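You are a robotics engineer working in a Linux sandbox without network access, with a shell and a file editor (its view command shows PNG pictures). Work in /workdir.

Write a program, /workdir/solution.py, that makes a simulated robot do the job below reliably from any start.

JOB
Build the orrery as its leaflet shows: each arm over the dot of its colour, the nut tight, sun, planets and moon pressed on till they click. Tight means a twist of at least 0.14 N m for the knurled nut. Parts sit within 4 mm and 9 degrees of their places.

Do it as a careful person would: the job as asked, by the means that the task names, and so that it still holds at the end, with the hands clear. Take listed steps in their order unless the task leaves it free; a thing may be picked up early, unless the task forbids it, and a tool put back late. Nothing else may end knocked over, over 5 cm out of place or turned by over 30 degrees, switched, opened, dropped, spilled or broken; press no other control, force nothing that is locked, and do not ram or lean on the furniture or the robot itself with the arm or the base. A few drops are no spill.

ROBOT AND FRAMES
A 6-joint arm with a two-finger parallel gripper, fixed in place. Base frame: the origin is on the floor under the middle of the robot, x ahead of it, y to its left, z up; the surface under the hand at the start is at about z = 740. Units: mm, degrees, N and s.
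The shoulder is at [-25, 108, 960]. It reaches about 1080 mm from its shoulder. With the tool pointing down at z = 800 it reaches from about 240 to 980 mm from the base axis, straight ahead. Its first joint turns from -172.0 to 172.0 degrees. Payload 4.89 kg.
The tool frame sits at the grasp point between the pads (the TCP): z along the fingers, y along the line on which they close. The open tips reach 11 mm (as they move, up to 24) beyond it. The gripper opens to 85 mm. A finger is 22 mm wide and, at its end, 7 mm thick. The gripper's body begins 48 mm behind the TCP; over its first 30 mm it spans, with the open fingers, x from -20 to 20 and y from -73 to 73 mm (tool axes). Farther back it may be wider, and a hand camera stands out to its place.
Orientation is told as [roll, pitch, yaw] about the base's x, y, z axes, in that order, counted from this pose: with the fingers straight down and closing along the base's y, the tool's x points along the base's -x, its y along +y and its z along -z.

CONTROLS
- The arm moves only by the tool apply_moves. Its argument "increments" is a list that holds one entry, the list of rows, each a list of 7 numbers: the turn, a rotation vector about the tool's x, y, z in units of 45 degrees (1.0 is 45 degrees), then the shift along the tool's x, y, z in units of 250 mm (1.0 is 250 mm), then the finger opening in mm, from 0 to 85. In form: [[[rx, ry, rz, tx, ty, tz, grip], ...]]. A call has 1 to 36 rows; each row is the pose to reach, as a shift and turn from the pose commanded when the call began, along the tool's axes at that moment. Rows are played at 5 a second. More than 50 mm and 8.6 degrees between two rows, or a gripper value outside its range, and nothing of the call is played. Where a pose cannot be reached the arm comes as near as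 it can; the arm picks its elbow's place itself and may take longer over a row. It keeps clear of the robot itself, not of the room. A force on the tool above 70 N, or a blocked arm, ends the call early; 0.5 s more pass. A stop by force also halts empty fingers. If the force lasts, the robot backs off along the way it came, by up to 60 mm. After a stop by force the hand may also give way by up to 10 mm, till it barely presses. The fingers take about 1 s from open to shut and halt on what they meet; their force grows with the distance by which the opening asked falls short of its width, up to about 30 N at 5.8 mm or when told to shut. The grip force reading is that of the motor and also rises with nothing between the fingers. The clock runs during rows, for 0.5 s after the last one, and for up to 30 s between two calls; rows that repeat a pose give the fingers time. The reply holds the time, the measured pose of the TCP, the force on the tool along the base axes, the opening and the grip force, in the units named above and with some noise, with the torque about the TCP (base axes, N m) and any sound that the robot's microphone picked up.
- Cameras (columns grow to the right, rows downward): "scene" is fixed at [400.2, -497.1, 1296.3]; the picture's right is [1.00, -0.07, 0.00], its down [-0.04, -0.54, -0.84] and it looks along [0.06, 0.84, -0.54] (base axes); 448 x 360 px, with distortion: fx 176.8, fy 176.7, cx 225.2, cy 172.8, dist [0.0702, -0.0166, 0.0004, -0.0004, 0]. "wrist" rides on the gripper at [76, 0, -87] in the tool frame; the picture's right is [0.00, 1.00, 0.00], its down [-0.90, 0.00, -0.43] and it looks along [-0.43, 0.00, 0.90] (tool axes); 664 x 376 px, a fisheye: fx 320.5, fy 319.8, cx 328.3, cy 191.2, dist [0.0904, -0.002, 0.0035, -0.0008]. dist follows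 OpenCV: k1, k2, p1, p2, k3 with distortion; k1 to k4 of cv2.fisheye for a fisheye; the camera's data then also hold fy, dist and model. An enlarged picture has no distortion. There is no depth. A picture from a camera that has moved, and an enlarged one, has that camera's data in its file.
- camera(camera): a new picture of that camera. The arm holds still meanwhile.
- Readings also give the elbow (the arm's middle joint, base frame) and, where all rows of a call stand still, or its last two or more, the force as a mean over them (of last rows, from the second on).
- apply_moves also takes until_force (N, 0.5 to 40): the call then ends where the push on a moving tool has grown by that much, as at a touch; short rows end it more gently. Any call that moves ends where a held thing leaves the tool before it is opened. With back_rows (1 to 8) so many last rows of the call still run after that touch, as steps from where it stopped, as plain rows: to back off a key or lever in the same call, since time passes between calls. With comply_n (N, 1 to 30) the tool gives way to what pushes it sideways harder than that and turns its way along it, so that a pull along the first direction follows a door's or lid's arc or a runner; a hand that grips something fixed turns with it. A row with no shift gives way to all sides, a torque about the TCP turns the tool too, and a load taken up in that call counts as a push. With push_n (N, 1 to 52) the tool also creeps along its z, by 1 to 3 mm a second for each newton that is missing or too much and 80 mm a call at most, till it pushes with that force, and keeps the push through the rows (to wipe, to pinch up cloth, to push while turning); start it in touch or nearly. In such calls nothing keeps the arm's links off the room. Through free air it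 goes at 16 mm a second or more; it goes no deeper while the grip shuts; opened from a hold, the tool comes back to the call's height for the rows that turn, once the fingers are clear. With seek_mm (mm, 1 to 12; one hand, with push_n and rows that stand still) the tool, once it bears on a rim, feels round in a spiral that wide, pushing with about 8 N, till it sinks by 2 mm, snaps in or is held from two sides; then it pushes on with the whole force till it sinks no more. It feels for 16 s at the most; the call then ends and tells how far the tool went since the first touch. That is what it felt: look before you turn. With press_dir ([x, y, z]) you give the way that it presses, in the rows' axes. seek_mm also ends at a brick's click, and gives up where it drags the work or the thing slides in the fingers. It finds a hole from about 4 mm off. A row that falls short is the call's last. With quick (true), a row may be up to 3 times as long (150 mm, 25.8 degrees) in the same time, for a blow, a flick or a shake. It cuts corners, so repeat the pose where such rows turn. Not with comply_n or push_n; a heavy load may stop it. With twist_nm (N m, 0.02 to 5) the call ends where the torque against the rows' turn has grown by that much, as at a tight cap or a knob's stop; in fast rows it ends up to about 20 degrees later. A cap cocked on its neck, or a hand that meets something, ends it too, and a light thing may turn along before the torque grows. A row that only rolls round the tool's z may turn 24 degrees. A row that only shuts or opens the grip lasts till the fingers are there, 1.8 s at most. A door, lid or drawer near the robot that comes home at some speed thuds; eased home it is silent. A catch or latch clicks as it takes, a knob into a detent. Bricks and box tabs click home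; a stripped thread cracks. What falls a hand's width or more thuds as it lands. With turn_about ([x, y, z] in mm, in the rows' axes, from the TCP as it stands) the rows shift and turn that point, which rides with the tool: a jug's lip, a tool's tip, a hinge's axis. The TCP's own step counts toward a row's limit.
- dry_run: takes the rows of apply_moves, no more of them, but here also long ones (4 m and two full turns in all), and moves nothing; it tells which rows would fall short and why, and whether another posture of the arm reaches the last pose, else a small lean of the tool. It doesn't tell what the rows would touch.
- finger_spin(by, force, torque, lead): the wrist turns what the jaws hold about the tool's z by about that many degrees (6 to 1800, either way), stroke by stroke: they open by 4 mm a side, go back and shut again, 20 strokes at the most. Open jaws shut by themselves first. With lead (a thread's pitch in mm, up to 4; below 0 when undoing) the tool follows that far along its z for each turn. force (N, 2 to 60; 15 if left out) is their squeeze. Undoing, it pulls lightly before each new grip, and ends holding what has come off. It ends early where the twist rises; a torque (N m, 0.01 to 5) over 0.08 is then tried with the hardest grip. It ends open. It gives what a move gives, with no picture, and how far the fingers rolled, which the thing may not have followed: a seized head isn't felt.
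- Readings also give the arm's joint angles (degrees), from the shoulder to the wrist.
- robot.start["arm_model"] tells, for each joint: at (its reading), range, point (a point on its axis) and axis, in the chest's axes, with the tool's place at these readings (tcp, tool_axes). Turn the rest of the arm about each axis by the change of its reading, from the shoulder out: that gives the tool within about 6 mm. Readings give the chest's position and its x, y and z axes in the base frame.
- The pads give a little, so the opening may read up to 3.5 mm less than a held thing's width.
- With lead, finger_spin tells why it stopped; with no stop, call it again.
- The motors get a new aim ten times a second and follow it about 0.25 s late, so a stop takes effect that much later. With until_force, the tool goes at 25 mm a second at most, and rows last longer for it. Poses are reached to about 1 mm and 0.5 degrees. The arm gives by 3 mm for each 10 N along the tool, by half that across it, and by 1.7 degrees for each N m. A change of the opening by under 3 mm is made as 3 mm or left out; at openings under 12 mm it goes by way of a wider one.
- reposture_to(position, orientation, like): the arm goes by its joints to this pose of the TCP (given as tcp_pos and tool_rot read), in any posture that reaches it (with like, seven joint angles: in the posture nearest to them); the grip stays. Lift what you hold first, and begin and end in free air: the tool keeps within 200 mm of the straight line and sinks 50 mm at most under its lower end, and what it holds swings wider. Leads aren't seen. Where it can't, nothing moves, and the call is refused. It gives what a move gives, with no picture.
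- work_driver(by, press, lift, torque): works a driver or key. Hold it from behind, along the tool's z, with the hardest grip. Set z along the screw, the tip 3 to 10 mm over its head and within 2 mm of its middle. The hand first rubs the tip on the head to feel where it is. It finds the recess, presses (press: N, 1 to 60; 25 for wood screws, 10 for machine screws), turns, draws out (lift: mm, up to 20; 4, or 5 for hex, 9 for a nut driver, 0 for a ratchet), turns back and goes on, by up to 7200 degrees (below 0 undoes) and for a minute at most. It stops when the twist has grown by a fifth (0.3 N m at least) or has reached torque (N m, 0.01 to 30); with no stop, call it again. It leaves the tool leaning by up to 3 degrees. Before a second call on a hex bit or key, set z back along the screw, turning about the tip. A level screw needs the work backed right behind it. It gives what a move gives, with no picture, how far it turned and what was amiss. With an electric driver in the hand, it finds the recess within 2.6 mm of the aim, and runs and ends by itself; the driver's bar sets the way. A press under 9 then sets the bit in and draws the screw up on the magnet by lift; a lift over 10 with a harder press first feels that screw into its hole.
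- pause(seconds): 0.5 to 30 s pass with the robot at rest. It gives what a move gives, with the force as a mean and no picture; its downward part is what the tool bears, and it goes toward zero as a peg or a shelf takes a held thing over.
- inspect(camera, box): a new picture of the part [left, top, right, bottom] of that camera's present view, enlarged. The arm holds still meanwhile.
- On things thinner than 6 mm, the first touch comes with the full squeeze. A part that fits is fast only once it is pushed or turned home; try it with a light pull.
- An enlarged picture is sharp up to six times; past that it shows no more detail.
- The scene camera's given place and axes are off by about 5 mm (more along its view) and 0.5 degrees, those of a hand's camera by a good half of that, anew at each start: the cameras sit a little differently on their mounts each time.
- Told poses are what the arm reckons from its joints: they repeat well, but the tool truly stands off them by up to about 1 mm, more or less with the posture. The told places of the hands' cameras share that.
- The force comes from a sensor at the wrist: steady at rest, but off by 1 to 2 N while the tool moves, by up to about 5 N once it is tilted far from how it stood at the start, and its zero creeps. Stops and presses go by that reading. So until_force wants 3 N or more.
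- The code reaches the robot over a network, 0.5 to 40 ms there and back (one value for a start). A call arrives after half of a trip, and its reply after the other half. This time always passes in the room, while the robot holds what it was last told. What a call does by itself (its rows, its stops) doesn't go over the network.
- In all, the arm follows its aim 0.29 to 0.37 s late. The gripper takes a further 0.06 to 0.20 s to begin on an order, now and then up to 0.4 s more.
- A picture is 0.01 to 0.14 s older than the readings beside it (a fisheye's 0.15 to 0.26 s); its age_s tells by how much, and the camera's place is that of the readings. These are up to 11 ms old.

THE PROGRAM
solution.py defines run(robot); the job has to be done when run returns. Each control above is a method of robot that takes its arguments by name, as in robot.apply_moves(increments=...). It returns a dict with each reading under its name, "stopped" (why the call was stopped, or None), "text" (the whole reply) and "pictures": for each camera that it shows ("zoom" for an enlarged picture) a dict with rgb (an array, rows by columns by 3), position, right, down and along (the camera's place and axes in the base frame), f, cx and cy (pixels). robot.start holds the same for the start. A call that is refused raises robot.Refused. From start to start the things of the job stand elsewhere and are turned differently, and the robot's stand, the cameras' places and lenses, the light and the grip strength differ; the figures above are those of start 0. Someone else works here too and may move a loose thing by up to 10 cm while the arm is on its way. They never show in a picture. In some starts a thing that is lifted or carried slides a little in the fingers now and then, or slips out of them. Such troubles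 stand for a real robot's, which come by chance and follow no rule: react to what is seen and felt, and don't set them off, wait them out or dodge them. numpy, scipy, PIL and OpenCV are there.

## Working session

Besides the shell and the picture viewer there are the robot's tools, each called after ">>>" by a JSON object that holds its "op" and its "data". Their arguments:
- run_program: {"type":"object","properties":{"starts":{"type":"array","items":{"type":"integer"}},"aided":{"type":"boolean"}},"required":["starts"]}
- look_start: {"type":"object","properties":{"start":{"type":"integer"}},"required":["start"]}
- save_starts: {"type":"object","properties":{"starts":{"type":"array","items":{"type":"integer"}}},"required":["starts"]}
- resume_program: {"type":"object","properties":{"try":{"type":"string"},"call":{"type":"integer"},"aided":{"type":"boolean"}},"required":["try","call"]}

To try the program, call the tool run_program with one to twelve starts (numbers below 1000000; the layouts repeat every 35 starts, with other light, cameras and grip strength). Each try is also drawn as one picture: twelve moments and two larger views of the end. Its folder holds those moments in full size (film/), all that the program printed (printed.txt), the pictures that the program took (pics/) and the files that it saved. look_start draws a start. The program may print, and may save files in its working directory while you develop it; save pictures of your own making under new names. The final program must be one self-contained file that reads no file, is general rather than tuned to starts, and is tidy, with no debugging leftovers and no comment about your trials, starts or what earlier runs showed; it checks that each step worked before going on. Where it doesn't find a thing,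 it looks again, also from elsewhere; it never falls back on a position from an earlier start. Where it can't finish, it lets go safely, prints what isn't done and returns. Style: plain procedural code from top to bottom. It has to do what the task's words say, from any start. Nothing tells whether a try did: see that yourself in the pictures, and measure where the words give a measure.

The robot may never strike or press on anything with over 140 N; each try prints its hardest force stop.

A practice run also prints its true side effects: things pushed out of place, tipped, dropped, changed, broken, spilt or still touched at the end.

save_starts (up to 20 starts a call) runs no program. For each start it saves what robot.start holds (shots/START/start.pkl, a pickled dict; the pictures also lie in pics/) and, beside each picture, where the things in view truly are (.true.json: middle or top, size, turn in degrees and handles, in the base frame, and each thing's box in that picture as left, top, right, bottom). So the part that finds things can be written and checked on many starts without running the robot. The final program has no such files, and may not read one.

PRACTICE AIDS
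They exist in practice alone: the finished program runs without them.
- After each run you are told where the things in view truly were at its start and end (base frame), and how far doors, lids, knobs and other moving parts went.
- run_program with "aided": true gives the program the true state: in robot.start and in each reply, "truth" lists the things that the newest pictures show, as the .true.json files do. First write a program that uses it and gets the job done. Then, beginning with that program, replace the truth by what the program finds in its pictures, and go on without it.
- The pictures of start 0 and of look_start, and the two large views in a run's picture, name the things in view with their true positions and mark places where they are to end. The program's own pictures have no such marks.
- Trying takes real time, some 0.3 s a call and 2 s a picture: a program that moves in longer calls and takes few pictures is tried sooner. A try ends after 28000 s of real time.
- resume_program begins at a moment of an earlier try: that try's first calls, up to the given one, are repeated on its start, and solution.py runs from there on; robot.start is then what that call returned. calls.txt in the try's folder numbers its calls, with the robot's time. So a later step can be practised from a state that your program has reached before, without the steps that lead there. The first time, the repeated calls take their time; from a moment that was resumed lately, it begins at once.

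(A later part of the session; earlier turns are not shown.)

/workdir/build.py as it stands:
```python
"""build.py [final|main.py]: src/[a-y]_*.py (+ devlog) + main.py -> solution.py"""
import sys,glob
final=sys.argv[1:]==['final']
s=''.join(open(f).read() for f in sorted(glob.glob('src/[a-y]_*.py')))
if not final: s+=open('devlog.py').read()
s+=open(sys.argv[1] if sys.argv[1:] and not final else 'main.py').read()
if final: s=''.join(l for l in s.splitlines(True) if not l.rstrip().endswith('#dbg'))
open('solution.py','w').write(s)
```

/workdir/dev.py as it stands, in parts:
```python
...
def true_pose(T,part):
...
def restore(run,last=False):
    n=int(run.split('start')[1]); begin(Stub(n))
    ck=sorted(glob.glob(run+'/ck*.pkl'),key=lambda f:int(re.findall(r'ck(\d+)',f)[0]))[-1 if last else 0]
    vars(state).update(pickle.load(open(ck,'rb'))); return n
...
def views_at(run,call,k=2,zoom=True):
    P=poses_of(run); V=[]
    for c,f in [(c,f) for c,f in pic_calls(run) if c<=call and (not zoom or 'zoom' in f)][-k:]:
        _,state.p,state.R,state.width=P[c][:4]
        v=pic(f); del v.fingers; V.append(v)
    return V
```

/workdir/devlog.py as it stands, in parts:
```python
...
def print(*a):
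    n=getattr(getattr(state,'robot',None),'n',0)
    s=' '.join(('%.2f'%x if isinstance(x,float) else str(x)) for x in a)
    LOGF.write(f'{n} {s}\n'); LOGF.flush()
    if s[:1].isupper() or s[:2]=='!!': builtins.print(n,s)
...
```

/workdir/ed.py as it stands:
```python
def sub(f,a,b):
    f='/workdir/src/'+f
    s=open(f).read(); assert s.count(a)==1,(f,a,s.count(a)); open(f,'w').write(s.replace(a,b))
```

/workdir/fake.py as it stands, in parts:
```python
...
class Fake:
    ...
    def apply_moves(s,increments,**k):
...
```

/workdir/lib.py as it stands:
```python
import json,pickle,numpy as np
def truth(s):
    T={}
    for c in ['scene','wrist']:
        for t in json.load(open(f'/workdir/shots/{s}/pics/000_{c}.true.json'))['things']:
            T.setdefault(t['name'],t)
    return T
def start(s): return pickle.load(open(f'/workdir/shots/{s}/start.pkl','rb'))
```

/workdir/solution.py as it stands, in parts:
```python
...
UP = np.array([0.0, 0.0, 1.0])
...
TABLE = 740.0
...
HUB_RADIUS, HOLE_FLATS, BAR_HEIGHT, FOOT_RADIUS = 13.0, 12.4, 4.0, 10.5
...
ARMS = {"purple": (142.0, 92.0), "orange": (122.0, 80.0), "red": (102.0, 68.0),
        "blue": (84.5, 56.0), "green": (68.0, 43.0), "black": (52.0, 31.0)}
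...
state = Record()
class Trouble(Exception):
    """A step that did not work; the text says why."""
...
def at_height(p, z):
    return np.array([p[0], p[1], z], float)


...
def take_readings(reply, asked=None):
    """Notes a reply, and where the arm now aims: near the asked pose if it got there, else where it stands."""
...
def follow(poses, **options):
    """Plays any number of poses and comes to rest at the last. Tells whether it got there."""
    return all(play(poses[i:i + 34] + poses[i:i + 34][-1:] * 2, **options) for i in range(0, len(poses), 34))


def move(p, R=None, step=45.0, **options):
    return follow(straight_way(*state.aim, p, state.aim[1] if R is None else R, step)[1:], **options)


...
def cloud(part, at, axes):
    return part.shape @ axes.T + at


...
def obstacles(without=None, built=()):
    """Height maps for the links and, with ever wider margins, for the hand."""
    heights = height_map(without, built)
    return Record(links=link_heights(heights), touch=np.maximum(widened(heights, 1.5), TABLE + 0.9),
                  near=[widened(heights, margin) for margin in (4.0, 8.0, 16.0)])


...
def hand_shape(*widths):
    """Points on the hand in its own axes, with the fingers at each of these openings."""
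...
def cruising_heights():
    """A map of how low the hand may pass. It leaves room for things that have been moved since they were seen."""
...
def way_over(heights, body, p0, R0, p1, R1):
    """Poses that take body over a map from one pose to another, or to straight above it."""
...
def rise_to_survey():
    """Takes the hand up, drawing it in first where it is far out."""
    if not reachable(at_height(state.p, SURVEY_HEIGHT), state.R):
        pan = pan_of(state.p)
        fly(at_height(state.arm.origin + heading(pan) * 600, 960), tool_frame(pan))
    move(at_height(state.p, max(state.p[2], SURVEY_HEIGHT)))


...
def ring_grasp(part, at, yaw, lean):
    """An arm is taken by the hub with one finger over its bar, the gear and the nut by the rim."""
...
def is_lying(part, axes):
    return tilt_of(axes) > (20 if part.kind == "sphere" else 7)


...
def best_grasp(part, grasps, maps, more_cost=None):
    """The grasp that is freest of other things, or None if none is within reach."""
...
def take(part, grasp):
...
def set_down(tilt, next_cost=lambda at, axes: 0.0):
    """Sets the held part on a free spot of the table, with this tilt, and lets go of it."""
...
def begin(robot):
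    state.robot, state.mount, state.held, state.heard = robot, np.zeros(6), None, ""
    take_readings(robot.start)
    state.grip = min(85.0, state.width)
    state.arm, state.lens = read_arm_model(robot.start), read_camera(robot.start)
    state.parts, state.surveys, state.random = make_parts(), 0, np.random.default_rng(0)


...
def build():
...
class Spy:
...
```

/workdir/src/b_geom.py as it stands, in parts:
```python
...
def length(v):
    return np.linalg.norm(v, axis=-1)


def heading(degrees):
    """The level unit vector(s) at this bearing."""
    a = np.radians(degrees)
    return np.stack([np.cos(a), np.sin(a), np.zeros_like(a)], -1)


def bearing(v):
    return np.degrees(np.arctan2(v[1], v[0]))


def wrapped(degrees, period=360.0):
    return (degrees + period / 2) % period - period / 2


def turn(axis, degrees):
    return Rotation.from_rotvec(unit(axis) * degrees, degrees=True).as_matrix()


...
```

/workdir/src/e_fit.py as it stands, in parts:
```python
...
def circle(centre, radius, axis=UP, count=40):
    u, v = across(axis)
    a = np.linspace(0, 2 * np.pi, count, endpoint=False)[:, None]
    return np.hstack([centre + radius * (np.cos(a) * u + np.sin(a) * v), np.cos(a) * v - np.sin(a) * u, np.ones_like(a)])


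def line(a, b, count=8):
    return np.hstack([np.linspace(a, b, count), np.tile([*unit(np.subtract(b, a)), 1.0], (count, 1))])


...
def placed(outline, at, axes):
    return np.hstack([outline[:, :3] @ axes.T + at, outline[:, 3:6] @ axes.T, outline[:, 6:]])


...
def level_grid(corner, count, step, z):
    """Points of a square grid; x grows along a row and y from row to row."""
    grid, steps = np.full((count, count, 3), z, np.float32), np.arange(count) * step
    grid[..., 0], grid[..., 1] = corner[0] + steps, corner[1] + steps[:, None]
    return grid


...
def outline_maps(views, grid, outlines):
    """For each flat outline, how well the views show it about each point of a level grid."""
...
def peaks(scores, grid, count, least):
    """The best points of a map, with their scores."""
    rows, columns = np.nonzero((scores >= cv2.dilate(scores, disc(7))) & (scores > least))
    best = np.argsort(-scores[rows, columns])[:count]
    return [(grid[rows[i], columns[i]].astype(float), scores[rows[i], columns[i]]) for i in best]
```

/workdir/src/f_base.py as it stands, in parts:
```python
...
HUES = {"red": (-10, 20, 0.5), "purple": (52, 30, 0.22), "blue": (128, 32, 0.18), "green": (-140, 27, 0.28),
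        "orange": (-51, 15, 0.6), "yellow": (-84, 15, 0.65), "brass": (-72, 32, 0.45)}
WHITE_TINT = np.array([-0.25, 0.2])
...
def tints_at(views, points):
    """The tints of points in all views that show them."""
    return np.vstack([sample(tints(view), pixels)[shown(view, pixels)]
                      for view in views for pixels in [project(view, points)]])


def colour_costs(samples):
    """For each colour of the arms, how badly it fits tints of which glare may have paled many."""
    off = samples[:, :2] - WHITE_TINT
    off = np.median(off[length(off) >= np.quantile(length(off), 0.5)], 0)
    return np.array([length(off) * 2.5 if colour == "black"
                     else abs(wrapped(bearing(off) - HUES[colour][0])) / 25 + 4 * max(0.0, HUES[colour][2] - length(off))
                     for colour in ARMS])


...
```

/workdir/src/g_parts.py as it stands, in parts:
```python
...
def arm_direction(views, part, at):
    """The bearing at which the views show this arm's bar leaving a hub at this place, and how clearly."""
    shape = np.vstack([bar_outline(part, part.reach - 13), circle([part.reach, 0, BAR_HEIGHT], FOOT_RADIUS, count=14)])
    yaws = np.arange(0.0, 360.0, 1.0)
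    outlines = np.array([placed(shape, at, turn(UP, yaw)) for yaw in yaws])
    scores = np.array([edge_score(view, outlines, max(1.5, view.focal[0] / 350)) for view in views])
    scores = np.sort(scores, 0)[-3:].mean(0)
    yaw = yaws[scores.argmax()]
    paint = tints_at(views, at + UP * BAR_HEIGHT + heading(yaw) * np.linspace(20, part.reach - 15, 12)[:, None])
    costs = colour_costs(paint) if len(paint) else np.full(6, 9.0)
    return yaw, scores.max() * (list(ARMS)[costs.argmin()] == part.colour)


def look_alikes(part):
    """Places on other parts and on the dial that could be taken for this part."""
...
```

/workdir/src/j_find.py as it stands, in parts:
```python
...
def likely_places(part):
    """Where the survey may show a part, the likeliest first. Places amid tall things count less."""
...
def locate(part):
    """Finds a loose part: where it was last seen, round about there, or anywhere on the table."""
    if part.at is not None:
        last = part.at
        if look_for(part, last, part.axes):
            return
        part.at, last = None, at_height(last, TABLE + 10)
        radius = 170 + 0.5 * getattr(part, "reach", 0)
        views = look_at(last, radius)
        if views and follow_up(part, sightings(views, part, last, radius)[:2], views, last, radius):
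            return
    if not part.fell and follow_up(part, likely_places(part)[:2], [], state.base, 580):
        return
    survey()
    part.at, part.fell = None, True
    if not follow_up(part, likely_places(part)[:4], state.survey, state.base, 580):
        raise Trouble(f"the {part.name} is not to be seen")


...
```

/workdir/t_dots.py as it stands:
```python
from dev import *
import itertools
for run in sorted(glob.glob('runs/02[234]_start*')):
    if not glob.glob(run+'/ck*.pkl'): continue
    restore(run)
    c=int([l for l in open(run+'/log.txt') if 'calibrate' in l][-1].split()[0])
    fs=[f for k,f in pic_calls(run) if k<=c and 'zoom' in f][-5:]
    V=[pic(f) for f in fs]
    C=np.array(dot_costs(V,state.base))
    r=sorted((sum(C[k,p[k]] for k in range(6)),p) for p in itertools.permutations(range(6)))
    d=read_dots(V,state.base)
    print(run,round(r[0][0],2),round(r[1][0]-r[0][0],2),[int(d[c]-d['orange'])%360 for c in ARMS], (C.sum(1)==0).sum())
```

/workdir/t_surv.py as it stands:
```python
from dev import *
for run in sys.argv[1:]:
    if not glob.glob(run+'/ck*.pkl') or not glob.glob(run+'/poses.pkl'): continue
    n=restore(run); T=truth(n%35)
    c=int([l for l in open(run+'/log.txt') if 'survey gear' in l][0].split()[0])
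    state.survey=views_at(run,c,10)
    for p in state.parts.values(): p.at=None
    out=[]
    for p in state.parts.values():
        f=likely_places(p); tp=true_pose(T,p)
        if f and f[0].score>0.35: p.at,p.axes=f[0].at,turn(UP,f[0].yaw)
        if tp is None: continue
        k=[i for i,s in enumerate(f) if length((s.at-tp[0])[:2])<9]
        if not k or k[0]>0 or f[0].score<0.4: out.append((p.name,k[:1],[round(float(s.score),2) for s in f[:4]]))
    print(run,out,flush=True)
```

View /tmp/m.png

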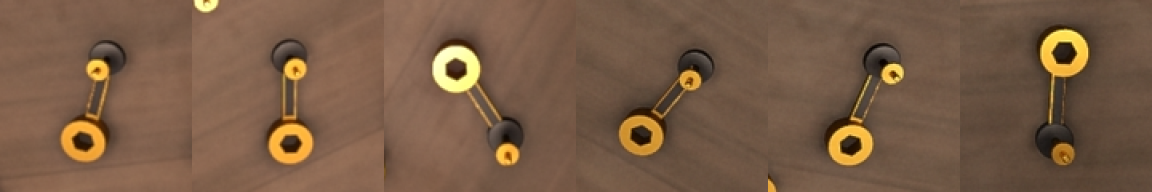

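```bash
cd /workdir && cat > /tmp/e4.py <<'EOF'
from ed import sub
sub('f_base.py', '''    off = np.median(off[length(off) >= np.quantile(length(off), 0.5)], 0)
    return np.array([length(off) * 2.5 if colour == "black"
                     else abs(wrapped(bearing(off) - HUES[colour][0])) / 25 + 4 * max(0.0, HUES[colour][2] - length(off))
                     for colour in ARMS])
''', '''    vivid = np.median(off[length(off) >= np.median(length(off))], 0)
    costs = {colour: abs(wrapped(bearing(vivid) - hue)) / 25 + 4 * max(0.0, least - length(vivid))
             for colour, (hue, _, least) in HUES.items()}
    return np.array([costs.get(colour, 2.5 * length(np.median(off, 0))) for colour in ARMS])
''')
sub('g_parts.py', '''    paint = tints_at(views, at + UP * BAR_HEIGHT + heading(yaw) * np.linspace(20, part.reach - 15, 12)[:, None])
''', '''    painted = np.vstack([line([20, 0, BAR_HEIGHT], [part.reach - 15, 0, BAR_HEIGHT], 12),
                         circle([part.reach, 0, BAR_HEIGHT], 7.5, count=8)])
    paint = tints_at(views, placed(painted, at, turn(UP, yaw))[:, :3])
''')
sub('j_find.py', 'likely_places(part)[:2], [], state.base', 'likely_places(part)[:5], [], state.base')
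sub('j_find.py', 'likely_places(part)[:4], state.survey', 'likely_places(part)[:6], state.survey')
EOF
python /tmp/e4.py; sed -i 's/for p in state.parts.values(): p.at=None/for p in state.parts.values(): p.at=None; p.fell=False/; s/<9\]/<11]/' t_surv.py
(python t_surv.py runs/024_start{1,17,22,24,27} runs/023_start{11,17} > /tmp/o1.txt 2>&1 & python t_surv.py runs/024_start{4,5,6} runs/023_start{1,4,22,5} > /tmp/o2.txt 2>&1; wait; cat /tmp/o1.txt /tmp/o2.txt); python t_dots.py | awk '{print $3,$4,$5,$6,$7,$8,$9}' | sort | uniq -c
```

```text
runs/024_start1 []
runs/024_start17 [('black arm', [], [])]
runs/024_start22 [('black arm', [], [])]
runs/024_start24 [('gear', [0], [0.4, 0.33, 0.31, 0.3]), ('black planet', [3], [0.43, 0.39, 0.38, 0.38])]
runs/024_start27 []
runs/023_start11 []
runs/023_start17 []
runs/024_start4 []
runs/024_start5 []
runs/024_start6 []
runs/023_start1 []
runs/023_start4 []
runs/023_start22 [('black arm', [], [])]
runs/023_start5 []
      1 3.27 [120, 0, 240, 60, 180, 300]
     18 3.28 [120, 0, 240, 60, 180, 300]
```

```bash
cd /workdir && cat > t_x.py <<'EOF'
from dev import *
for run in ('runs/024_start17','runs/024_start22'):
    n=restore(run); T=truth(n%35)
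    c=int([l for l in open(run+'/log.txt') if 'survey gear' in l][0].split()[0])
    V=views_at(run,c,10); p=state.parts['black arm']; at,ax=true_pose(T,p)
    grid=level_grid(state.base[:2]-580,1160,1.0,752); m=outline_maps(V,grid,[circle(np.zeros(3), r, count=64) for r in (13,6.5)])
    pk=peaks(np.sqrt(np.maximum(m,.02).prod(0)),grid,14,.17)
    for a,s in pk:
        if length((a-at)[:2])<5:
            a=a-UP*12; yaw,cl=arm_direction(V,p,a); print(a-at,s,yaw,cl,bearing(ax[:,0]))
            painted = np.vstack([line([20, 0, BAR_HEIGHT], [p.reach - 15, 0, BAR_HEIGHT], 12), circle([p.reach, 0, BAR_HEIGHT], 7.5, count=8)])
            paint = tints_at(V, placed(painted, a, turn(UP, yaw))[:, :3]); print(colour_costs(paint),np.median(paint,0))
            print(length(look_alikes(p)-a[:2]).min())
EOF
python t_x.py
```

```text
[-0.71 -0.42  0.  ] 0.83069897 196.0 0.0 -161.0
[4.17 0.71 1.95 7.19 3.51 0.9 ] [-0.01 -0.07 -0.22]
78.54935886081309
[1.55 1.04 0.  ] 0.8525383 214.0 0.0 -142.0
[4.2  0.67 1.91 7.16 3.48 0.85] [-0.   -0.03 -0.19]
64.12488816909084
```

```bash
cd /workdir && cat > t_x.py <<'EOF'
from dev import *
D={c:[] for c in ARMS}
for run in sorted(glob.glob('runs/02[34]_start*')):
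    if not glob.glob(run+'/ck*.pkl'): continue
    n=restore(run); T=truth(n%35)
    c=int([l for l in open(run+'/log.txt') if 'survey gear' in l][0].split()[0])
    V=views_at(run,c,10)
    for col in ARMS:
        p=state.parts[col+' arm']; tp=true_pose(T,p)
        if tp is None: continue
        at,ax=tp
        for dx,dy,dyaw in ((0,0,0),(1,1,-3*52/p.reach),(-1,-.5,3*52/p.reach)):
            painted = np.vstack([line([20, 0, BAR_HEIGHT], [p.reach - 15, 0, BAR_HEIGHT], 12), circle([p.reach, 0, BAR_HEIGHT], 7.5, count=8)])
            paint = tints_at(V, placed(painted, at+[dx,dy,0], turn(UP, dyaw)@ax)[:, :3])
            off=paint[:,:2]-WHITE_TINT; viv=np.median(off[length(off)>=np.median(length(off))],0)
            D[col].append([bearing(viv),length(viv),length(np.median(off,0)),np.quantile(length(off),.25),np.median(paint[:,2]),np.quantile(paint[:,2],.25)])
for c in D: print(c,np.min(D[c],0),np.median(D[c],0),np.max(D[c],0))
EOF
python t_x.py
```

```text
purple [44.58  0.54  0.42  0.31  0.26 -0.12] [48.4   0.87  0.68  0.55  0.4   0.26] [50.99  1.01  0.92  0.78  0.66  0.52]
orange [-63.16   0.86   0.73   0.58   0.07  -0.17] [-54.11   1.1    0.9    0.69   0.24   0.14] [-48.67   1.18   1.09   1.02   0.48   0.34]
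red [-20.27   1.01   0.82   0.61  -0.1   -0.24] [-11.8    1.22   1.03   0.85  -0.02  -0.13] [-8.4   1.34  1.26  1.17  0.13 -0.01]
blue [-40.38   0.18   0.1    0.14   0.06  -0.14] [117.73   0.55   0.42   0.3    0.27   0.11] [126.06   0.72   0.62   0.53   0.41   0.31]
green [-138.51    0.59    0.41    0.34   -0.01   -0.21] [-134.      0.81    0.69    0.58    0.24    0.11] [-119.67    0.91    0.85    0.8     0.36    0.22]
black [-60.39   0.2    0.17   0.15  -0.47  -0.9 ] [-45.55   0.31   0.23   0.19  -0.16  -0.45] [-26.58   0.49   0.44   0.32   0.29  -0.1 ]
```

```bash
cd /workdir && python - <<'EOF'
from ed import sub
sub('f_base.py','4 * max(0.0, least - length(vivid))','4 * max(0.0, 1.4 * least - length(vivid))')
EOF
(python t_surv.py runs/024_start{1,17,22,24,27} runs/023_start{11,17} > /tmp/o1.txt 2>&1 & python t_surv.py runs/024_start{4,5,6} runs/023_start{1,4,22,5} > /tmp/o2.txt 2>&1; wait; cat /tmp/o1.txt /tmp/o2.txt | grep -v '\[\]$'); python t_dots.py | awk '{print $3,$4,$5,$6,$7,$8,$9}' | sort | uniq -c; cat t_fall.py | head -40
```

```text
runs/024_start24 [('gear', [0], [0.4, 0.33, 0.31, 0.3]), ('black planet', [3], [0.43, 0.39, 0.38, 0.38])]
     19 3.28 [120, 0, 240, 60, 180, 300]
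from dev import *
mode=sys.argv[1]; ims=[]
for run in sys.argv[2:]:
    run='runs/023_start'+run; L=open(run+'/log.txt').read().splitlines()
    for i,l in enumerate(L):
        m=re.match(r"(\d+) drop ([a-z ]+) \[(.*?)\] \[(.*?)\] (\[\{.*)",l)
        if not m: continue
        t=eval(m[5])[0]
        if t['tilt']==0 and t['foot_top_z'][0]<745 and t['name']!='black arm' or t['name']=='gear wheel': continue
        n=restore(run); fresh=make_parts()
        for k,p in state.parts.items(): fresh[k].at,fresh[k].axes=p.at,p.axes
        state.parts=fresh
        part=state.parts[m[2]]; part.fell=True; c=np.array(t['centre'],float)
        if mode=='close':
            call=int([x for x in L[i:] if 'drop close' in x][0].split()[0]); mid=c+[8,-6,0]; rad=40+part.pivot/2+10
        else: call=int(m[1]); mid=at_height(state.base,0)+np.array(m[4].split(),float); rad=200
        V=views_at(run,call); t0=time.time(); fits=fit_fallen(V,part,mid,rad)
        if not fits: print(n,part.name,'none'); continue
        at,axes,q=fits[0]; s=t['size']; off=np.array([s[0]/2-13,0,s[2]/2]) if part.kind=='arm' else UP*6
        print(n,part.name,'true tilt',t['tilt'],'fit %.0f'%tilt_of(axes),'err',(at+axes@off-c).round(0),'q',np.array([f[2] for f in fits[:3]]),'%.0fs'%(time.time()-t0))
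        for v in V:
            o=ring_outline(part,at,axes,v.eye); ims.append(cv2.resize(dots(v.rgb.copy(),project(v,o[o[:,6]>0,:3]),r=2),(330,330),interpolation=cv2.INTER_AREA))
sheet(ims,6,out=f'/tmp/m_{mode}{sys.argv[2]}.png')
```

```bash
cd /workdir && (python t_fall.py close 1 11 22 > /tmp/o1.txt 2>&1 & python t_fall.py close 4 5 17 > /tmp/o2.txt 2>&1; wait; cat /tmp/o1.txt /tmp/o2.txt)
```

```text
1 red arm true tilt 95 fit 94 err [ 1. -0. -1.] q [0.81 0.33 0.31] 11s
1 blue arm true tilt 144 fit 144 err [ 0.  0. -0.] q [0.51 0.34 0.33] 16s
1 black arm true tilt 22 fit 22 err [-0. -0. -2.] q [0.52 0.38 0.33] 12s
1 nut true tilt 90 fit 89 err [ 1. -0. -0.] q [0.7  0.58 0.56] 6s
22 blue arm true tilt 79 fit 79 err [ 1.  0. -0.] q [0.61 0.34 0.32] 16s
22 green arm true tilt 140 fit 139 err [1. 0. 0.] q [0.63 0.43 0.34] 14s
22 nut true tilt 180 fit 4 err [ 1.  0. -2.] q [0.62 0.62 0.61] 6s
4 green arm true tilt 0 fit 0 err [-0.  1. -1.] q [0.76 0.43 0.42] 13s
4 black arm true tilt 0 fit 1 err [-0.  1. -1.] q [0.65 0.32 0.26] 12s
5 blue arm true tilt 94 fit 94 err [-1.  1. -1.] q [0.66 0.36 0.31] 16s
5 black arm true tilt 0 fit 87 err [  2.  76. -35.] q [0.45 0.41 0.38] 11s
5 nut true tilt 90 fit 90 err [-1. -1. -2.] q [0.67 0.51 0.42] 6s
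17 black arm true tilt 0 fit 1 err [-1. -0. -1.] q [0.62 0.29 0.27] 10s
17 nut true tilt 180 fit 4 err [-0.  0. -1.] q [0.7  0.64 0.63] 6s
```

```bash
cd /workdir && cat > m_inject.py <<'EOF'


_fly, _make_ready, _close_fits = fly, make_ready, close_fits
def true_of(name):
    r = state.robot.camera(camera="wrist")
    if 'truth' not in r: return None
    things = r['truth']['things'] if isinstance(r['truth'], dict) else r['truth']
    name = {'gear': 'gear wheel', 'nut': 'knurled nut'}.get(name, name)
    return [(t.get('centre'), t.get('tilt')) for t in things if t['name'] == name]
def fly(p, R):
    part = state.held
    if part and part.name in state.to_drop:
        state.to_drop.remove(part.name)
        body = np.vstack([hand_shape(26), cloud(part, *state.hold)])
        way = way_over(cruising_heights(), body, *state.aim, p, R)
        n = int(state.rng.integers(min(4, len(way)), len(way) + 1))
        if n > 30: follow(way[:n - 10]); way = way[n - 10:]; n = 10
        p0, R0 = state.aim
        rows = [[*Rotation.from_matrix(R0.T @ R).as_rotvec(degrees=True) / 45, *R0.T @ (p - p0) / 250, 0 if i < n - 2 else part.width + 15] for i, (p, R) in enumerate(way[:n] + way[n - 1:n] * 4)]
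        state.held = None; state.grip = part.width + 15
        take_readings(state.robot.apply_moves(increments=[np.array(rows).tolist()]))
        part.at, part.fell = at_height(state.p, TABLE), True
        state.robot.pause(seconds=1.5)
        raise Trouble(f"injected drop at {state.p}: {true_of(part.name)}")
    _fly(p, R)
def close_fits(views, part, middle, radius):
    for at, axes in _close_fits(views, part, middle, radius):
        if part.name == 'nut' and state.nut_up is not None and is_lying(part, axes) and axes[:, 2] @ state.nut_up > 0:
            at, axes = at + axes[:, 2] * 12, axes * [1, -1, -1]
        yield at, axes
def make_ready(part, dearest=np.inf):
    if part.name == 'nut' and state.flip:
        state.flip = False
        _make_ready(part)
        grasp = best_grasp(part, [ring_grasp(part, part.at, yaw, -42) for yaw in range(0, 360, 15)], obstacles(part))
        take(part, grasp)
        R = turn(state.R[:, 1], 1) @ state.R
        sign = 1 if R[2, 2] < state.R[2, 2] else -1
        state.hold = state.hold
        move(state.p + UP * 60); move(state.p, turn(state.R[:, 1], sign * 8) @ state.R)
        set_down(88)
        part.fell, state.nut_up = True, part.axes[:, 2]
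        grasp = _make_ready(part)
        print('Flipped nut?', true_of('nut'))
        state.nut_up = None
        return grasp
    return _make_ready(part, dearest)

def run(robot):
    robot = Spy(robot)
    begin(robot)
    state.rng = np.random.default_rng(int(abs(state.p[0] * 10)))
    state.to_drop = list(state.rng.choice([c + ' arm' for c in ARMS], 3, replace=False)) + ['gear'] * (state.rng.random() < 0.3)
    state.flip, state.nut_up = state.rng.random() < 0.7, None
    print('Plan', state.to_drop, state.flip)
    try:
        build()
    except (Trouble, robot.Refused) as trouble:
        print(f"Stopped: {trouble}.")
    rise_to_survey()
    missing = [name for name, part in state.parts.items() if not part.mounted]
    print("Not mounted: " + ", ".join(missing) + "." if missing else "The orrery is built.")
EOF
cat main.py; python build.py && timeout 300 python fake2.py 24 | tail -3; python build.py m_inject.py; python -c "import ast;ast.parse(open('solution.py').read())"
```

```text
def run(robot):
    robot = Spy(robot) #dbg
    begin(robot)
    try:
        build()
    except (Trouble, robot.Refused) as trouble:
        print(f"Stopped: {trouble}.")
    rise_to_survey()
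    missing = [name for name, part in state.parts.items() if not part.mounted]
    print("Not mounted: " + ", ".join(missing) + "." if missing else "The orrery is built.")
306 The orrery is built.
== 24 sim 567 pics 85 real 25
```

>>> {"op": "run_program", "data": {"starts": [11,22,28,30,34,24,3,7], "aided": true}}

```text
start 11: the program ran to its end; ended at 2142 s after 759 calls; force stops 0; side effects: none; picture: runs/025_start11/film.png
truly, at the start (base frame, mm): orrery base middle [700.0, -297.0, 812.0], turned -135.0 degrees; gear wheel middle [442.0, -237.0, 745.0], turned 37.0 degrees; purple arm middle [711.0, -58.0, 786.0], turned 174.0 degrees; orange arm middle [775.0, 69.0, 780.0], turned -36.0 degrees; red arm middle [1005.0, -197.0, 774.0], turned 5.0 degrees; blue arm middle [911.0, -290.0, 768.0], turned 171.0 degrees; green arm middle [567.0, -148.0, 762.0], turned -158.0 degrees; black arm middle [814.0, -142.0, 756.0], turned -120.0 degrees; purple planet middle [591.0, -363.0, 755.0], turned -24.0 degrees; orange planet middle [510.0, -448.0, 764.0], turned -99.0 degrees; red planet middle [737.0, -518.0, 747.0], turned -85.0 degrees; blue planet middle [784.0, -478.0, 749.0], turned 167.0 degrees; white moon middle [628.0, -589.0, 746.0], turned 94.0 degrees; green planet middle [534.0, -300.0, 748.0], turned -49.0 degrees; black planet middle [692.0, -489.0, 746.0], turned 158.0 degrees; knurled nut middle [826.0, -414.0, 746.0], turned 29.0 degrees
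truly, at the end (base frame, mm): 
0 Plan [np.str_('black arm'), np.str_('purple arm'), np.str_('red arm'), 'gear'] True
78 !! stopped in row 5: the held thing left the tool; the commanded pose is now the measured one [511.9, -443.6, 801.4] 22.90
79 !! stopped in row 1: the held thing left the tool; the commanded pose is now the measured one [511.9, -444.0, 810.2] 0.00
79 Orange planet: the orange planet is no longer in the fingers.
324 Flipped nut? []
335 Gear: injected drop at [ 441.6 -237.   869.3]: [].
362 !! heard thud
364 Purple arm: injected drop at [ 746.4 -162.6  943.5]: [].
416 Red arm: injected drop at [ 765.4 -267.7  930.6]: [].
546 Black arm: injected drop at [ 826.3 -120.3  904.2]: [].
620 Black arm: the black arm is not to be seen.
665 Black arm: the black arm is not to be seen.
713 Black arm: the black arm is not to be seen.
758 Black arm: the black arm is not to be seen.
759 Not mounted: black arm, nut, black planet, green planet, moon, blue planet, red planet, orange planet, purple planet, sun.

start 22: the program ran to its end; ended at 1211 s after 466 calls; force stops 0; side effects: none; picture: runs/025_start22/film.png
truly, at the start (base frame, mm): orrery base middle [486.0, 642.0, 812.0], turned 134.0 degrees; gear wheel middle [294.0, 465.0, 745.0], turned -130.0 degrees; purple arm middle [286.0, 950.0, 786.0], turned -9.0 degrees; orange arm middle [108.0, 800.0, 780.0], turned 25.0 degrees; red arm middle [310.0, 759.0, 774.0], turned -132.0 degrees; blue arm middle [166.0, 746.0, 768.0], turned 42.0 degrees; green arm middle [374.0, 565.0, 762.0], turned -70.0 degrees; black arm middle [279.0, 584.0, 756.0], turned -142.0 degrees; purple planet middle [635.0, 446.0, 755.0], turned 62.0 degrees; orange planet middle [635.0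, 570.0, 753.0], turned 103.0 degrees; red planet middle [562.0, 501.0, 759.0], turned -24.0 degrees; blue planet middle [428.0, 344.0, 749.0], turned 18.0 degrees; white moon middle [430.0, 486.0, 746.0], turned 145.0 degrees; green planet middle [713.0, 532.0, 748.0], turned -148.0 degrees; black planet middle [375.0, 484.0, 746.0], turned -76.0 degrees; knurled nut middle [749.0, 482.0, 746.0], turned -30.0 degrees
truly, at the end (base frame, mm): orrery base middle [486.0, 642.0, 812.0], turned 134.0 degrees; gear wheel middle [487.0, 642.0, 785.0], turned -166.0 degrees; purple arm middle [467.0, 573.0, 833.0], turned -106.0 degrees; orange arm middle [397.0, 787.0, 780.0], turned 71.0 degrees; red arm middle [536.0, 655.0, 844.0], turned 14.0 degrees; blue arm middle [335.0, 673.0, 768.0], turned 163.0 degrees; green arm middle [223.0, 613.0, 762.0], turned -111.0 degrees; black arm middle [279.0, 584.0, 756.0], turned -142.0 degrees; purple planet middle [635.0, 446.0, 755.0], turned 62.0 degrees; orange planet middle [319.0, 533.0, 759.0], turned 163.0 degrees; red planet middle [294.0, 666.0, 753.0], turned 116.0 degrees; blue planet middle [425.0, 355.0, 755.0], turned 57.0 degrees; white moon middle [390.0, 415.0, 751.0], turned -95.0 degrees; green planet middle [691.0, 488.0, 754.0], turned 32.0 degrees; black planet middle [343.0, 402.0, 752.0], turned -176.0 degrees; knurled nut middle [749.0, 482.0, 746.0], turned -30.0 degrees
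0 Plan [np.str_('red arm'), np.str_('purple arm'), np.str_('blue arm')] True
59 Sun: it is hemmed in, so others go first.
101 Red planet: it is hemmed in, so others go first.
309 !! heard thud
311 Purple arm: injected drop at [317.6 833.8 929.8]: [([331.0, 844.0, 786.0], 0)].
357 Red arm: injected drop at [419.6 715.1 930.6]: [([372.0, 699.0, 781.0], 95)].
366 !! heard thud
385 Red arm: the red arm found no seat.
407 Red arm: the red arm found no seat.
438 !! heard thud
440 Blue arm: injected drop at [418.3 655.7 927.9]: [([335.0, 673.0, 768.0], 0)].
446 Blue arm: the hand met something on its way down.
452 Blue arm: the hand met something on its way down.
458 Blue arm: the hand met something on its way down.
465 Blue arm: the hand met something on its way down.
466 Not mounted: blue arm, green arm, black arm, nut, black planet, green planet, moon, blue planet, red planet, orange planet, purple planet, sun.

start 28: the program ran to its end; ended at 2688 s after 697 calls; force stops 0; side effects: none; picture: runs/025_start28/film.png
truly, at the start (base frame, mm): orrery base middle [652.0, 357.0, 812.0], turned -41.0 degrees; gear wheel middle [699.0, 517.0, 745.0], turned 45.0 degrees; purple arm middle [515.0, 462.0, 786.0], turned 40.0 degrees; orange arm middle [424.0, 529.0, 780.0], turned 41.0 degrees; red arm middle [494.0, 676.0, 774.0], turned 94.0 degrees; blue arm middle [515.0, 550.0, 768.0], turned -136.0 degrees; green arm middle [542.0, 212.0, 762.0], turned 2.0 degrees; black arm middle [442.0, 289.0, 756.0], turned 179.0 degrees; purple planet middle [798.0, 387.0, 755.0], turned -24.0 degrees; orange planet middle [711.0, 192.0, 753.0], turned -54.0 degrees; red planet middle [884.0, 214.0, 759.0], turned 24.0 degrees; blue planet middle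 [958.0, 184.0, 749.0], turned -44.0 degrees; white moon middle [537.0, 416.0, 746.0], turned 82.0 degrees; green planet middle [719.0, 271.0, 748.0], turned -26.0 degrees; black planet middle [667.0, 131.0, 746.0], turned -55.0 degrees; knurled nut middle [1017.0, 218.0, 746.0], turned 132.0 degrees
truly, at the end (base frame, mm): orrery base middle [652.0, 357.0, 812.0], turned -41.0 degrees; gear wheel middle [652.0, 357.0, 785.0], turned 79.0 degrees; purple arm middle [666.0, 427.0, 833.0], turned 79.0 degrees; orange arm middle [699.0, 318.0, 840.0], turned -41.0 degrees; red arm middle [455.0, 602.0, 750.0], turned 77.0 degrees; blue arm middle [515.0, 550.0, 768.0], turned -136.0 degrees; green arm middle [542.0, 212.0, 762.0], turned 2.0 degrees; black arm middle [368.0, 316.0, 756.0], turned 172.0 degrees; purple planet middle [641.0, 177.0, 755.0], turned -64.0 degrees; orange planet middle [723.0, 116.0, 759.0], turned 86.0 degrees; blue planet middle [735.0, 56.0, 755.0], turned 113.0 degrees; white moon middle [459.0, 358.0, 751.0], turned 61.0 degrees; green planet middle [580.0, 151.0, 754.0], turned 154.0 degrees; black planet middle [664.0, 116.0, 752.0], turned 146.0 degrees; knurled nut middle [774.0, -6.0, 746.0], turned -32.0 degrees; yellow sun middle [675.0, 57.0, 762.0], turned 48.0 degrees
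0 Plan [np.str_('blue arm'), np.str_('red arm'), np.str_('green arm')] True
49 Sun: it is hemmed in, so others go first.
104 Red planet: it is hemmed in, so others go first.
316 Flipped nut? [([774.0, -6.0, 746.0], 180)]
380 !! heard thud
382 Red arm: injected drop at [545.  557.7 929.4]: [([571.0, 583.0, 750.0], 95)].
461 Red arm: there is no way to take the red arm for mounting.
539 Red arm: there is no way to take the red arm for mounting.
617 Red arm: there is no way to take the red arm for mounting.
696 Red arm: there is no way to take the red arm for mounting.
697 Not mounted: red arm, blue arm, green arm, black arm, nut, black planet, green planet, moon, blue planet, red planet, orange planet, purple planet, sun.

start 30: the program ran to its end; ended at 1981 s after 790 calls; force stops 0; side effects: none; picture: runs/025_start30/film.png
truly, at the start (base frame, mm): orrery base middle [712.0, 418.0, 812.0], turned -42.0 degrees; gear wheel middle [701.0, 77.0, 745.0], turned -166.0 degrees; purple arm middle [519.0, 517.0, 786.0], turned 46.0 degrees; orange arm middle [396.0, 486.0, 780.0], turned -128.0 degrees; red arm middle [556.0, 347.0, 774.0], turned -52.0 degrees; blue arm middle [594.0, 676.0, 768.0], turned -126.0 degrees; green arm middle [700.0, 607.0, 762.0], turned 11.0 degrees; black arm middle [578.0, 216.0, 756.0], turned -51.0 degrees; purple planet middle [772.0, 293.0, 755.0], turned 100.0 degrees; orange planet middle [860.0, 481.0, 753.0], turned -73.0 degrees; white moon middle [582.0, 146.0, 746.0], turned -92.0 degrees; green planet middle [833.0, 102.0, 748.0], turned -137.0 degrees; yellow sun middle [989.0, 199.0, 756.0], turned -45.0 degrees
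truly, at the end (base frame, mm): orrery base middle [712.0, 418.0, 812.0], turned -42.0 degrees; gear wheel middle [713.0, 418.0, 785.0], turned -161.0 degrees; purple arm middle [727.0, 486.0, 836.0], turned 78.0 degrees; orange arm middle [757.0, 378.0, 842.0], turned -42.0 degrees; red arm middle [665.0, 402.0, 848.0], turned -161.0 degrees; blue arm middle [765.0, 436.0, 852.0], turned 18.0 degrees; green arm middle [688.0, 441.0, 860.0], turned 138.0 degrees; black arm middle [649.0, 146.0, 756.0], turned -49.0 degrees; purple planet middle [772.0, 293.0, 755.0], turned 100.0 degrees; orange planet middle [545.0, 455.0, 759.0], turned -73.0 degrees; red planet middle [700.0, 178.0, 753.0], turned 135.0 degrees; blue planet middle [772.0, 94.0, 755.0], turned 85.0 degrees; green planet middle [809.0, 46.0, 754.0], turned -177.0 degrees; yellow sun middle [712.0, 237.0, 762.0], turned 94.0 degrees; big black valve middle [908.0, 122.0, 801.0], turned -65.0 degrees; big black valve middle [1007.0, 23.0, 801.0], turned -10.0 degrees
0 Plan [np.str_('red arm'), np.str_('green arm'), np.str_('purple arm')] True
157 Blue planet: it is hemmed in, so others go first.
207 Green planet: it is hemmed in, so others go first.
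335 Nut: something stands where the part was to be set down.
339 Setting down: something stands where the part was to be set down.
343 Setting down: something stands where the part was to be set down.
376 Purple arm: injected drop at [508.8 453.8 874.8]: [([510.0, 512.0, 786.0], 0)].
434 !! heard thud
436 Red arm: injected drop at [599.3 398.2 927.1]: [([612.0, 430.0, 774.0], 0)].
481 !! heard thud
483 Green arm: injected drop at [693.7 502.9 928.5]: [([698.0, 546.0, 762.0], 0)].
493 !! stopped in row 5: the held thing left the tool; the commanded pose is now the measured one [665.1, 536.9, 885.7] 0.00
493 Green arm: the green arm is no longer in the fingers.
604 Black arm: the black arm is not to be seen.
648 Black arm: the black arm is not to be seen.
694 Black arm: the black arm is not to be seen.
744 Black arm: the black arm is not to be seen.
789 Black arm: the black arm is not to be seen.
790 Not mounted: black arm, nut, black planet, green planet, moon, blue planet, red planet, orange planet, purple planet, sun.

start 34: the program ran to its end; ended at 2768 s after 1101 calls; force stops 0; side effects: none; picture: runs/025_start34/film.png
truly, at the start (base frame, mm): orrery base middle [721.0, 205.0, 812.0], turned -45.0 degrees; gear wheel middle [531.0, 297.0, 745.0], turned 126.0 degrees; purple arm middle [664.0, 391.0, 786.0], turned 56.0 degrees; orange arm middle [524.0, 524.0, 780.0], turned 72.0 degrees; red arm middle [397.0, 244.0, 774.0], turned -24.0 degrees; blue arm middle [609.0, 486.0, 768.0], turned 51.0 degrees; green arm middle [860.0, 271.0, 762.0], turned 42.0 degrees; black arm middle [536.0, 185.0, 756.0], turned 162.0 degrees; purple planet middle [733.0, -40.0, 755.0], turned 58.0 degrees; orange planet middle [867.0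, -75.0, 753.0], turned 146.0 degrees; red planet middle [732.0, 63.0, 747.0], turned 11.0 degrees; blue planet middle [595.0, 89.0, 749.0], turned -145.0 degrees; white moon middle [679.0, -17.0, 746.0], turned 146.0 degrees; green planet middle [945.0, 134.0, 760.0], turned 158.0 degrees; black planet middle [743.0, -117.0, 746.0], turned 39.0 degrees; knurled nut middle [1052.0, 94.0, 746.0], turned -107.0 degrees
truly, at the end (base frame, mm): orrery base middle [721.0, 205.0, 812.0], turned -45.0 degrees; gear wheel middle [721.0, 205.0, 785.0], turned 14.0 degrees; purple arm middle [741.0, 272.0, 835.0], turned 74.0 degrees; orange arm middle [764.0, 163.0, 841.0], turned -45.0 degrees; red arm middle [674.0, 192.0, 850.0], turned -165.0 degrees; blue arm middle [775.0, 219.0, 852.0], turned 15.0 degrees; green arm middle [699.0, 228.0, 861.0], turned 134.0 degrees; black arm middle [714.0, 182.0, 866.0], turned -106.0 degrees; purple planet middle [763.0, 342.0, 888.0], turned -64.0 degrees; orange planet middle [810.0, 118.0, 890.0], turned 108.0 degrees; red planet middle [678.0, 193.0, 827.0], turned 111.0 degrees; blue planet middle [804.0, 226.0, 886.0], turned 48.0 degrees; white moon middle [835.0, 234.0, 881.0], turned 168.0 degrees; green planet middle [674.0, 254.0, 889.0], turned 15.0 degrees; black planet middle [707.0, 155.0, 886.0], turned -103.0 degrees; knurled nut middle [721.0, 205.0, 869.0], turned 134.0 degrees
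0 Plan [np.str_('red arm'), np.str_('blue arm'), np.str_('orange arm')] False
175 Green planet: it is hemmed in, so others go first.
305 Orange arm: injected drop at [701.5 213.8 930.1]: [([815.0, 246.0, 804.0], 22)].
377 Orange arm: the orange arm is not to be seen.
449 !! heard thud
451 Red arm: injected drop at [536.3 236.1 928.6]: [([519.0, 110.0, 774.0], 0)].
485 !! heard thud
487 Blue arm: injected drop at [622.9 362.6 926.5]: [([619.0, 390.0, 770.0], 14)].
596 !! heard thud
607 Black planet: the black planet did not click.
775 Red planet: the red planet did not click.
860 Red planet: the red planet is not to be seen.
918 Red planet: the red planet is not to be seen.
971 Red planet: the red planet is not to be seen.
1020 Red planet: the red planet is not to be seen.
1101 Not mounted: red planet.

start 24: the program ran to its end; ended at 1253 s after 455 calls; force stops 0; side effects: none; picture: runs/025_start24/film.png
truly, at the start (base frame, mm): orrery base middle [721.0, 205.0, 812.0], turned -45.0 degrees; gear wheel middle [806.0, 301.0, 745.0], turned 62.0 degrees; purple arm middle [494.0, 264.0, 786.0], turned 39.0 degrees; orange arm middle [535.0, 148.0, 780.0], turned -129.0 degrees; red arm middle [505.0, 402.0, 774.0], turned 12.0 degrees; blue arm middle [633.0, 468.0, 768.0], turned -34.0 degrees; green arm middle [586.0, 67.0, 762.0], turned 44.0 degrees; black arm middle [407.0, 337.0, 756.0], turned 135.0 degrees; purple planet middle [1005.0, 8.0, 755.0], turned 128.0 degrees; orange planet middle [707.0, -9.0, 753.0], turned 167.0 degrees; blue planet middle [724.0, -47.0, 749.0], turned 78.0 degrees; white moon middle [917.0, 216.0, 746.0], turned -154.0 degrees; green planet middle [800.0, -49.0, 748.0], turned -173.0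 degrees; black planet middle [997.0, 68.0, 752.0], turned -120.0 degrees; knurled nut middle [1054.0, 48.0, 746.0], turned 146.0 degrees; yellow sun middle [796.0, 283.0, 764.0], turned 68.0 degrees
truly, at the end (base frame, mm): 
0 Plan [np.str_('green arm'), np.str_('red arm'), np.str_('blue arm')] True
187 !! stopped in row 26: the held thing left the tool; the commanded pose is now the measured one [498.3, 199.1, 873.0] 0.00
187 !! heard thud
187 Moon: the moon is no longer in the fingers.
272 !! stopped in row 3: the held thing left the tool; the commanded pose is now the measured one [501.7, 220.3, 782.3] 0.00
272 Moon: the moon is no longer in the fingers.
324 Flipped nut? []
351 !! stopped in row 14: the held thing left the tool; the commanded pose is now the measured one [730.4, 203.7, 930.8] 0.00
351 !! heard thud
351 Purple arm: the purple arm is no longer in the fingers.
375 Purple arm: the hand met something on its way down.
442 Purple arm: the hand met something on its way down.
448 Purple arm: the hand met something on its way down.
454 Purple arm: the hand met something on its way down.
455 Not mounted: purple arm, orange arm, red arm, blue arm, green arm, black arm, nut, black planet, green planet, moon, blue planet, red planet, orange planet, purple planet, sun.

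start 3: the program ran to its end; ended at 2197 s after 823 calls; force stops 0; side effects: none; picture: runs/025_start3/film.png
truly, at the start (base frame, mm): orrery base middle [637.0, 283.0, 812.0], turned -45.0 degrees; gear wheel middle [686.0, -115.0, 745.0], turned -147.0 degrees; purple arm middle [524.0, 403.0, 786.0], turned 72.0 degrees; orange arm middle [442.0, 460.0, 780.0], turned -149.0 degrees; red arm middle [429.0, 570.0, 774.0], turned 45.0 degrees; blue arm middle [443.0, 236.0, 768.0], turned -32.0 degrees; green arm middle [724.0, 456.0, 762.0], turned -140.0 degrees; black arm middle [789.0, 335.0, 756.0], turned 97.0 degrees; purple planet middle [581.0, 155.0, 755.0], turned -75.0 degrees; orange planet middle [637.0, -91.0, 752.0], turned -58.0 degrees; red planet middle [743.0, -56.0, 747.0], turned 82.0 degrees; blue planet middle [927.0, 115.0, 749.0], turned -172.0 degrees; white moon middle [831.0, 255.0, 746.0], turned -103.0 degrees; black planet middle [720.0, 366.0, 746.0], turned 3.0 degrees; knurled nut middle [586.0, 513.0, 746.0], turned -38.0 degrees; yellow sun middle [707.0, 229.0, 758.0], turned 177.0 degrees
truly, at the end (base frame, mm): orrery base middle [637.0, 283.0, 812.0], turned -46.0 degrees; gear wheel middle [637.0, 283.0, 785.0], turned -106.0 degrees; purple arm middle [657.0, 351.0, 835.0], turned 74.0 degrees; orange arm middle [680.0, 241.0, 841.0], turned -45.0 degrees; red arm middle [589.0, 271.0, 850.0], turned -165.0 degrees; blue arm middle [691.0, 295.0, 852.0], turned 13.0 degrees; green arm middle [614.0, 307.0, 860.0], turned 134.0 degrees; black arm middle [630.0, 260.0, 866.0], turned -106.0 degrees; purple planet middle [679.0, 420.0, 888.0], turned -156.0 degrees; orange planet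 middle [725.0, 196.0, 891.0], turned 115.0 degrees; red planet middle [540.0, 258.0, 889.0], turned 47.0 degrees; blue planet middle [721.0, 302.0, 886.0], turned 107.0 degrees; white moon middle [752.0, 309.0, 881.0], turned 154.0 degrees; green planet middle [590.0, 332.0, 889.0], turned 65.0 degrees; black planet middle [622.0, 233.0, 886.0], turned -94.0 degrees; knurled nut middle [637.0, 283.0, 869.0], turned -30.0 degrees
0 Plan [np.str_('green arm'), np.str_('blue arm'), np.str_('orange arm')] True
133 !! heard thud
190 Moon: the moon is no longer in the fingers.
350 !! stopped in row 4: the held thing left the tool; the commanded pose is now the measured one [511.3, 334.1, 866.6] 0.00
350 Purple arm: the purple arm is no longer in the fingers.
377 !! stopped in row 5: the held thing left the tool; the commanded pose is now the measured one [497.6, 482.9, 899.5] 0.00
379 Orange arm: injected drop at [497.6 482.9 899.5]: [([444.0, 461.0, 780.0], 0)].
424 !! heard thud
426 Blue arm: injected drop at [426.  268.  926.2]: [([430.0, 244.0, 768.0], 0)].
435 !! stopped in row 6: the held thing left the tool; the commanded pose is now the measured one [383.2, 274.6, 913.3] 0.00
435 Blue arm: the blue arm is no longer in the fingers.
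445 !! stopped in row 5: the held thing left the tool; the commanded pose is now the measured one [382.3, 276.2, 789.3] 0.00
445 Blue arm: the blue arm is no longer in the fingers.
476 Green arm: injected drop at [702.  396.8 927.2]: [([766.0, 347.0, 752.0], 90)].
494 !! stopped in row 7: the held thing left the tool; the commanded pose is now the measured one [724.4, 373.1, 929.9] 0.00
494 Green arm: the green arm is no longer in the fingers.
572 Flipped nut? [([588.0, 514.0, 746.0], 180)]
823 The orrery is built.

start 7: the program ran to its end; ended at 2239 s after 670 calls; force stops 0; side effects: none; picture: runs/025_start7/film.png
truly, at the start (base frame, mm): orrery base middle [503.0, 526.0, 812.0], turned -43.0 degrees; gear wheel middle [822.0, 294.0, 745.0], turned 72.0 degrees; purple arm middle [399.0, 345.0, 786.0], turned -19.0 degrees; orange arm middle [305.0, 696.0, 780.0], turned 39.0 degrees; red arm middle [237.0, 716.0, 774.0], turned 43.0 degrees; blue arm middle [230.0, 540.0, 768.0], turned 47.0 degrees; green arm middle [460.0, 693.0, 762.0], turned 109.0 degrees; black arm middle [265.0, 427.0, 756.0], turned 169.0 degrees; purple planet middle [737.0, 514.0, 755.0], turned 147.0 degrees; orange planet middle [679.0, 482.0, 753.0], turned -10.0 degrees; red planet middle [583.0, 188.0, 747.0], turned -25.0 degrees; blue planet middle [805.0, 263.0, 752.0], turned -16.0 degrees; white moon middle [817.0, 404.0, 746.0], turned -36.0 degrees; green planet middle [762.0, 275.0, 748.0], turned 24.0 degrees; black planet middle [534.0, 647.0, 746.0], turned 93.0 degrees; knurled nut middle [646.0, 597.0, 746.0], turned -165.0 degrees
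truly, at the end (base frame, mm): orrery base middle [503.0, 526.0, 812.0], turned -43.0 degrees; gear wheel middle [503.0, 526.0, 785.0], turned -43.0 degrees; purple arm middle [522.0, 594.0, 834.0], turned 74.0 degrees; orange arm middle [546.0, 484.0, 841.0], turned -44.0 degrees; red arm middle [456.0, 512.0, 849.0], turned -163.0 degrees; blue arm middle [557.0, 542.0, 852.0], turned 17.0 degrees; green arm middle [516.0, 588.0, 765.0], turned -68.0 degrees; black arm middle [265.0, 427.0, 756.0], turned 169.0 degrees; purple planet middle [737.0, 514.0, 755.0], turned 147.0 degrees; orange planet middle [334.0, 746.0, 752.0], turned -160.0 degrees; red planet middle [562.0, 215.0, 753.0], turned -83.0 degrees; blue planet middle [514.0, 191.0, 755.0], turned 44.0 degrees; white moon middle [490.0, 261.0, 751.0], turned 124.0 degrees; green planet middle [635.0, 165.0, 754.0], turned -16.0 degrees; black planet middle [339.0, 671.0, 746.0], turned -171.0 degrees; knurled nut middle [287.0, 502.0, 746.0], turned 72.0 degrees
0 Plan [np.str_('blue arm'), np.str_('purple arm'), np.str_('green arm')] True
122 Red planet: the fingers did not close on the red planet.
128 Blue planet: it is hemmed in, so others go first.
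251 Red planet: the hand met something on its way down.
351 Flipped nut? [([287.0, 502.0, 746.0], 180)]
378 Purple arm: injected drop at [456.  473.6 932.6]: [([493.0, 375.0, 750.0], 93)].
457 Purple arm: there is no way to take the purple arm for mounting.
589 Blue arm: injected drop at [410.5 518.4 930.7]: [([392.0, 600.0, 750.0], 94)].
651 !! heard thud
653 Green arm: injected drop at [489.4 548.1 929.5]: [([516.0, 588.0, 765.0], 132)].
657 Green arm: there is no way to take the green arm for mounting.
661 Green arm: there is no way to take the green arm for mounting.
665 Green arm: there is no way to take the green arm for mounting.
669 Green arm: there is no way to take the green arm for mounting.
670 Not mounted: green arm, black arm, nut, black planet, green planet, moon, blue planet, red planet, orange planet, purple planet, sun.
```

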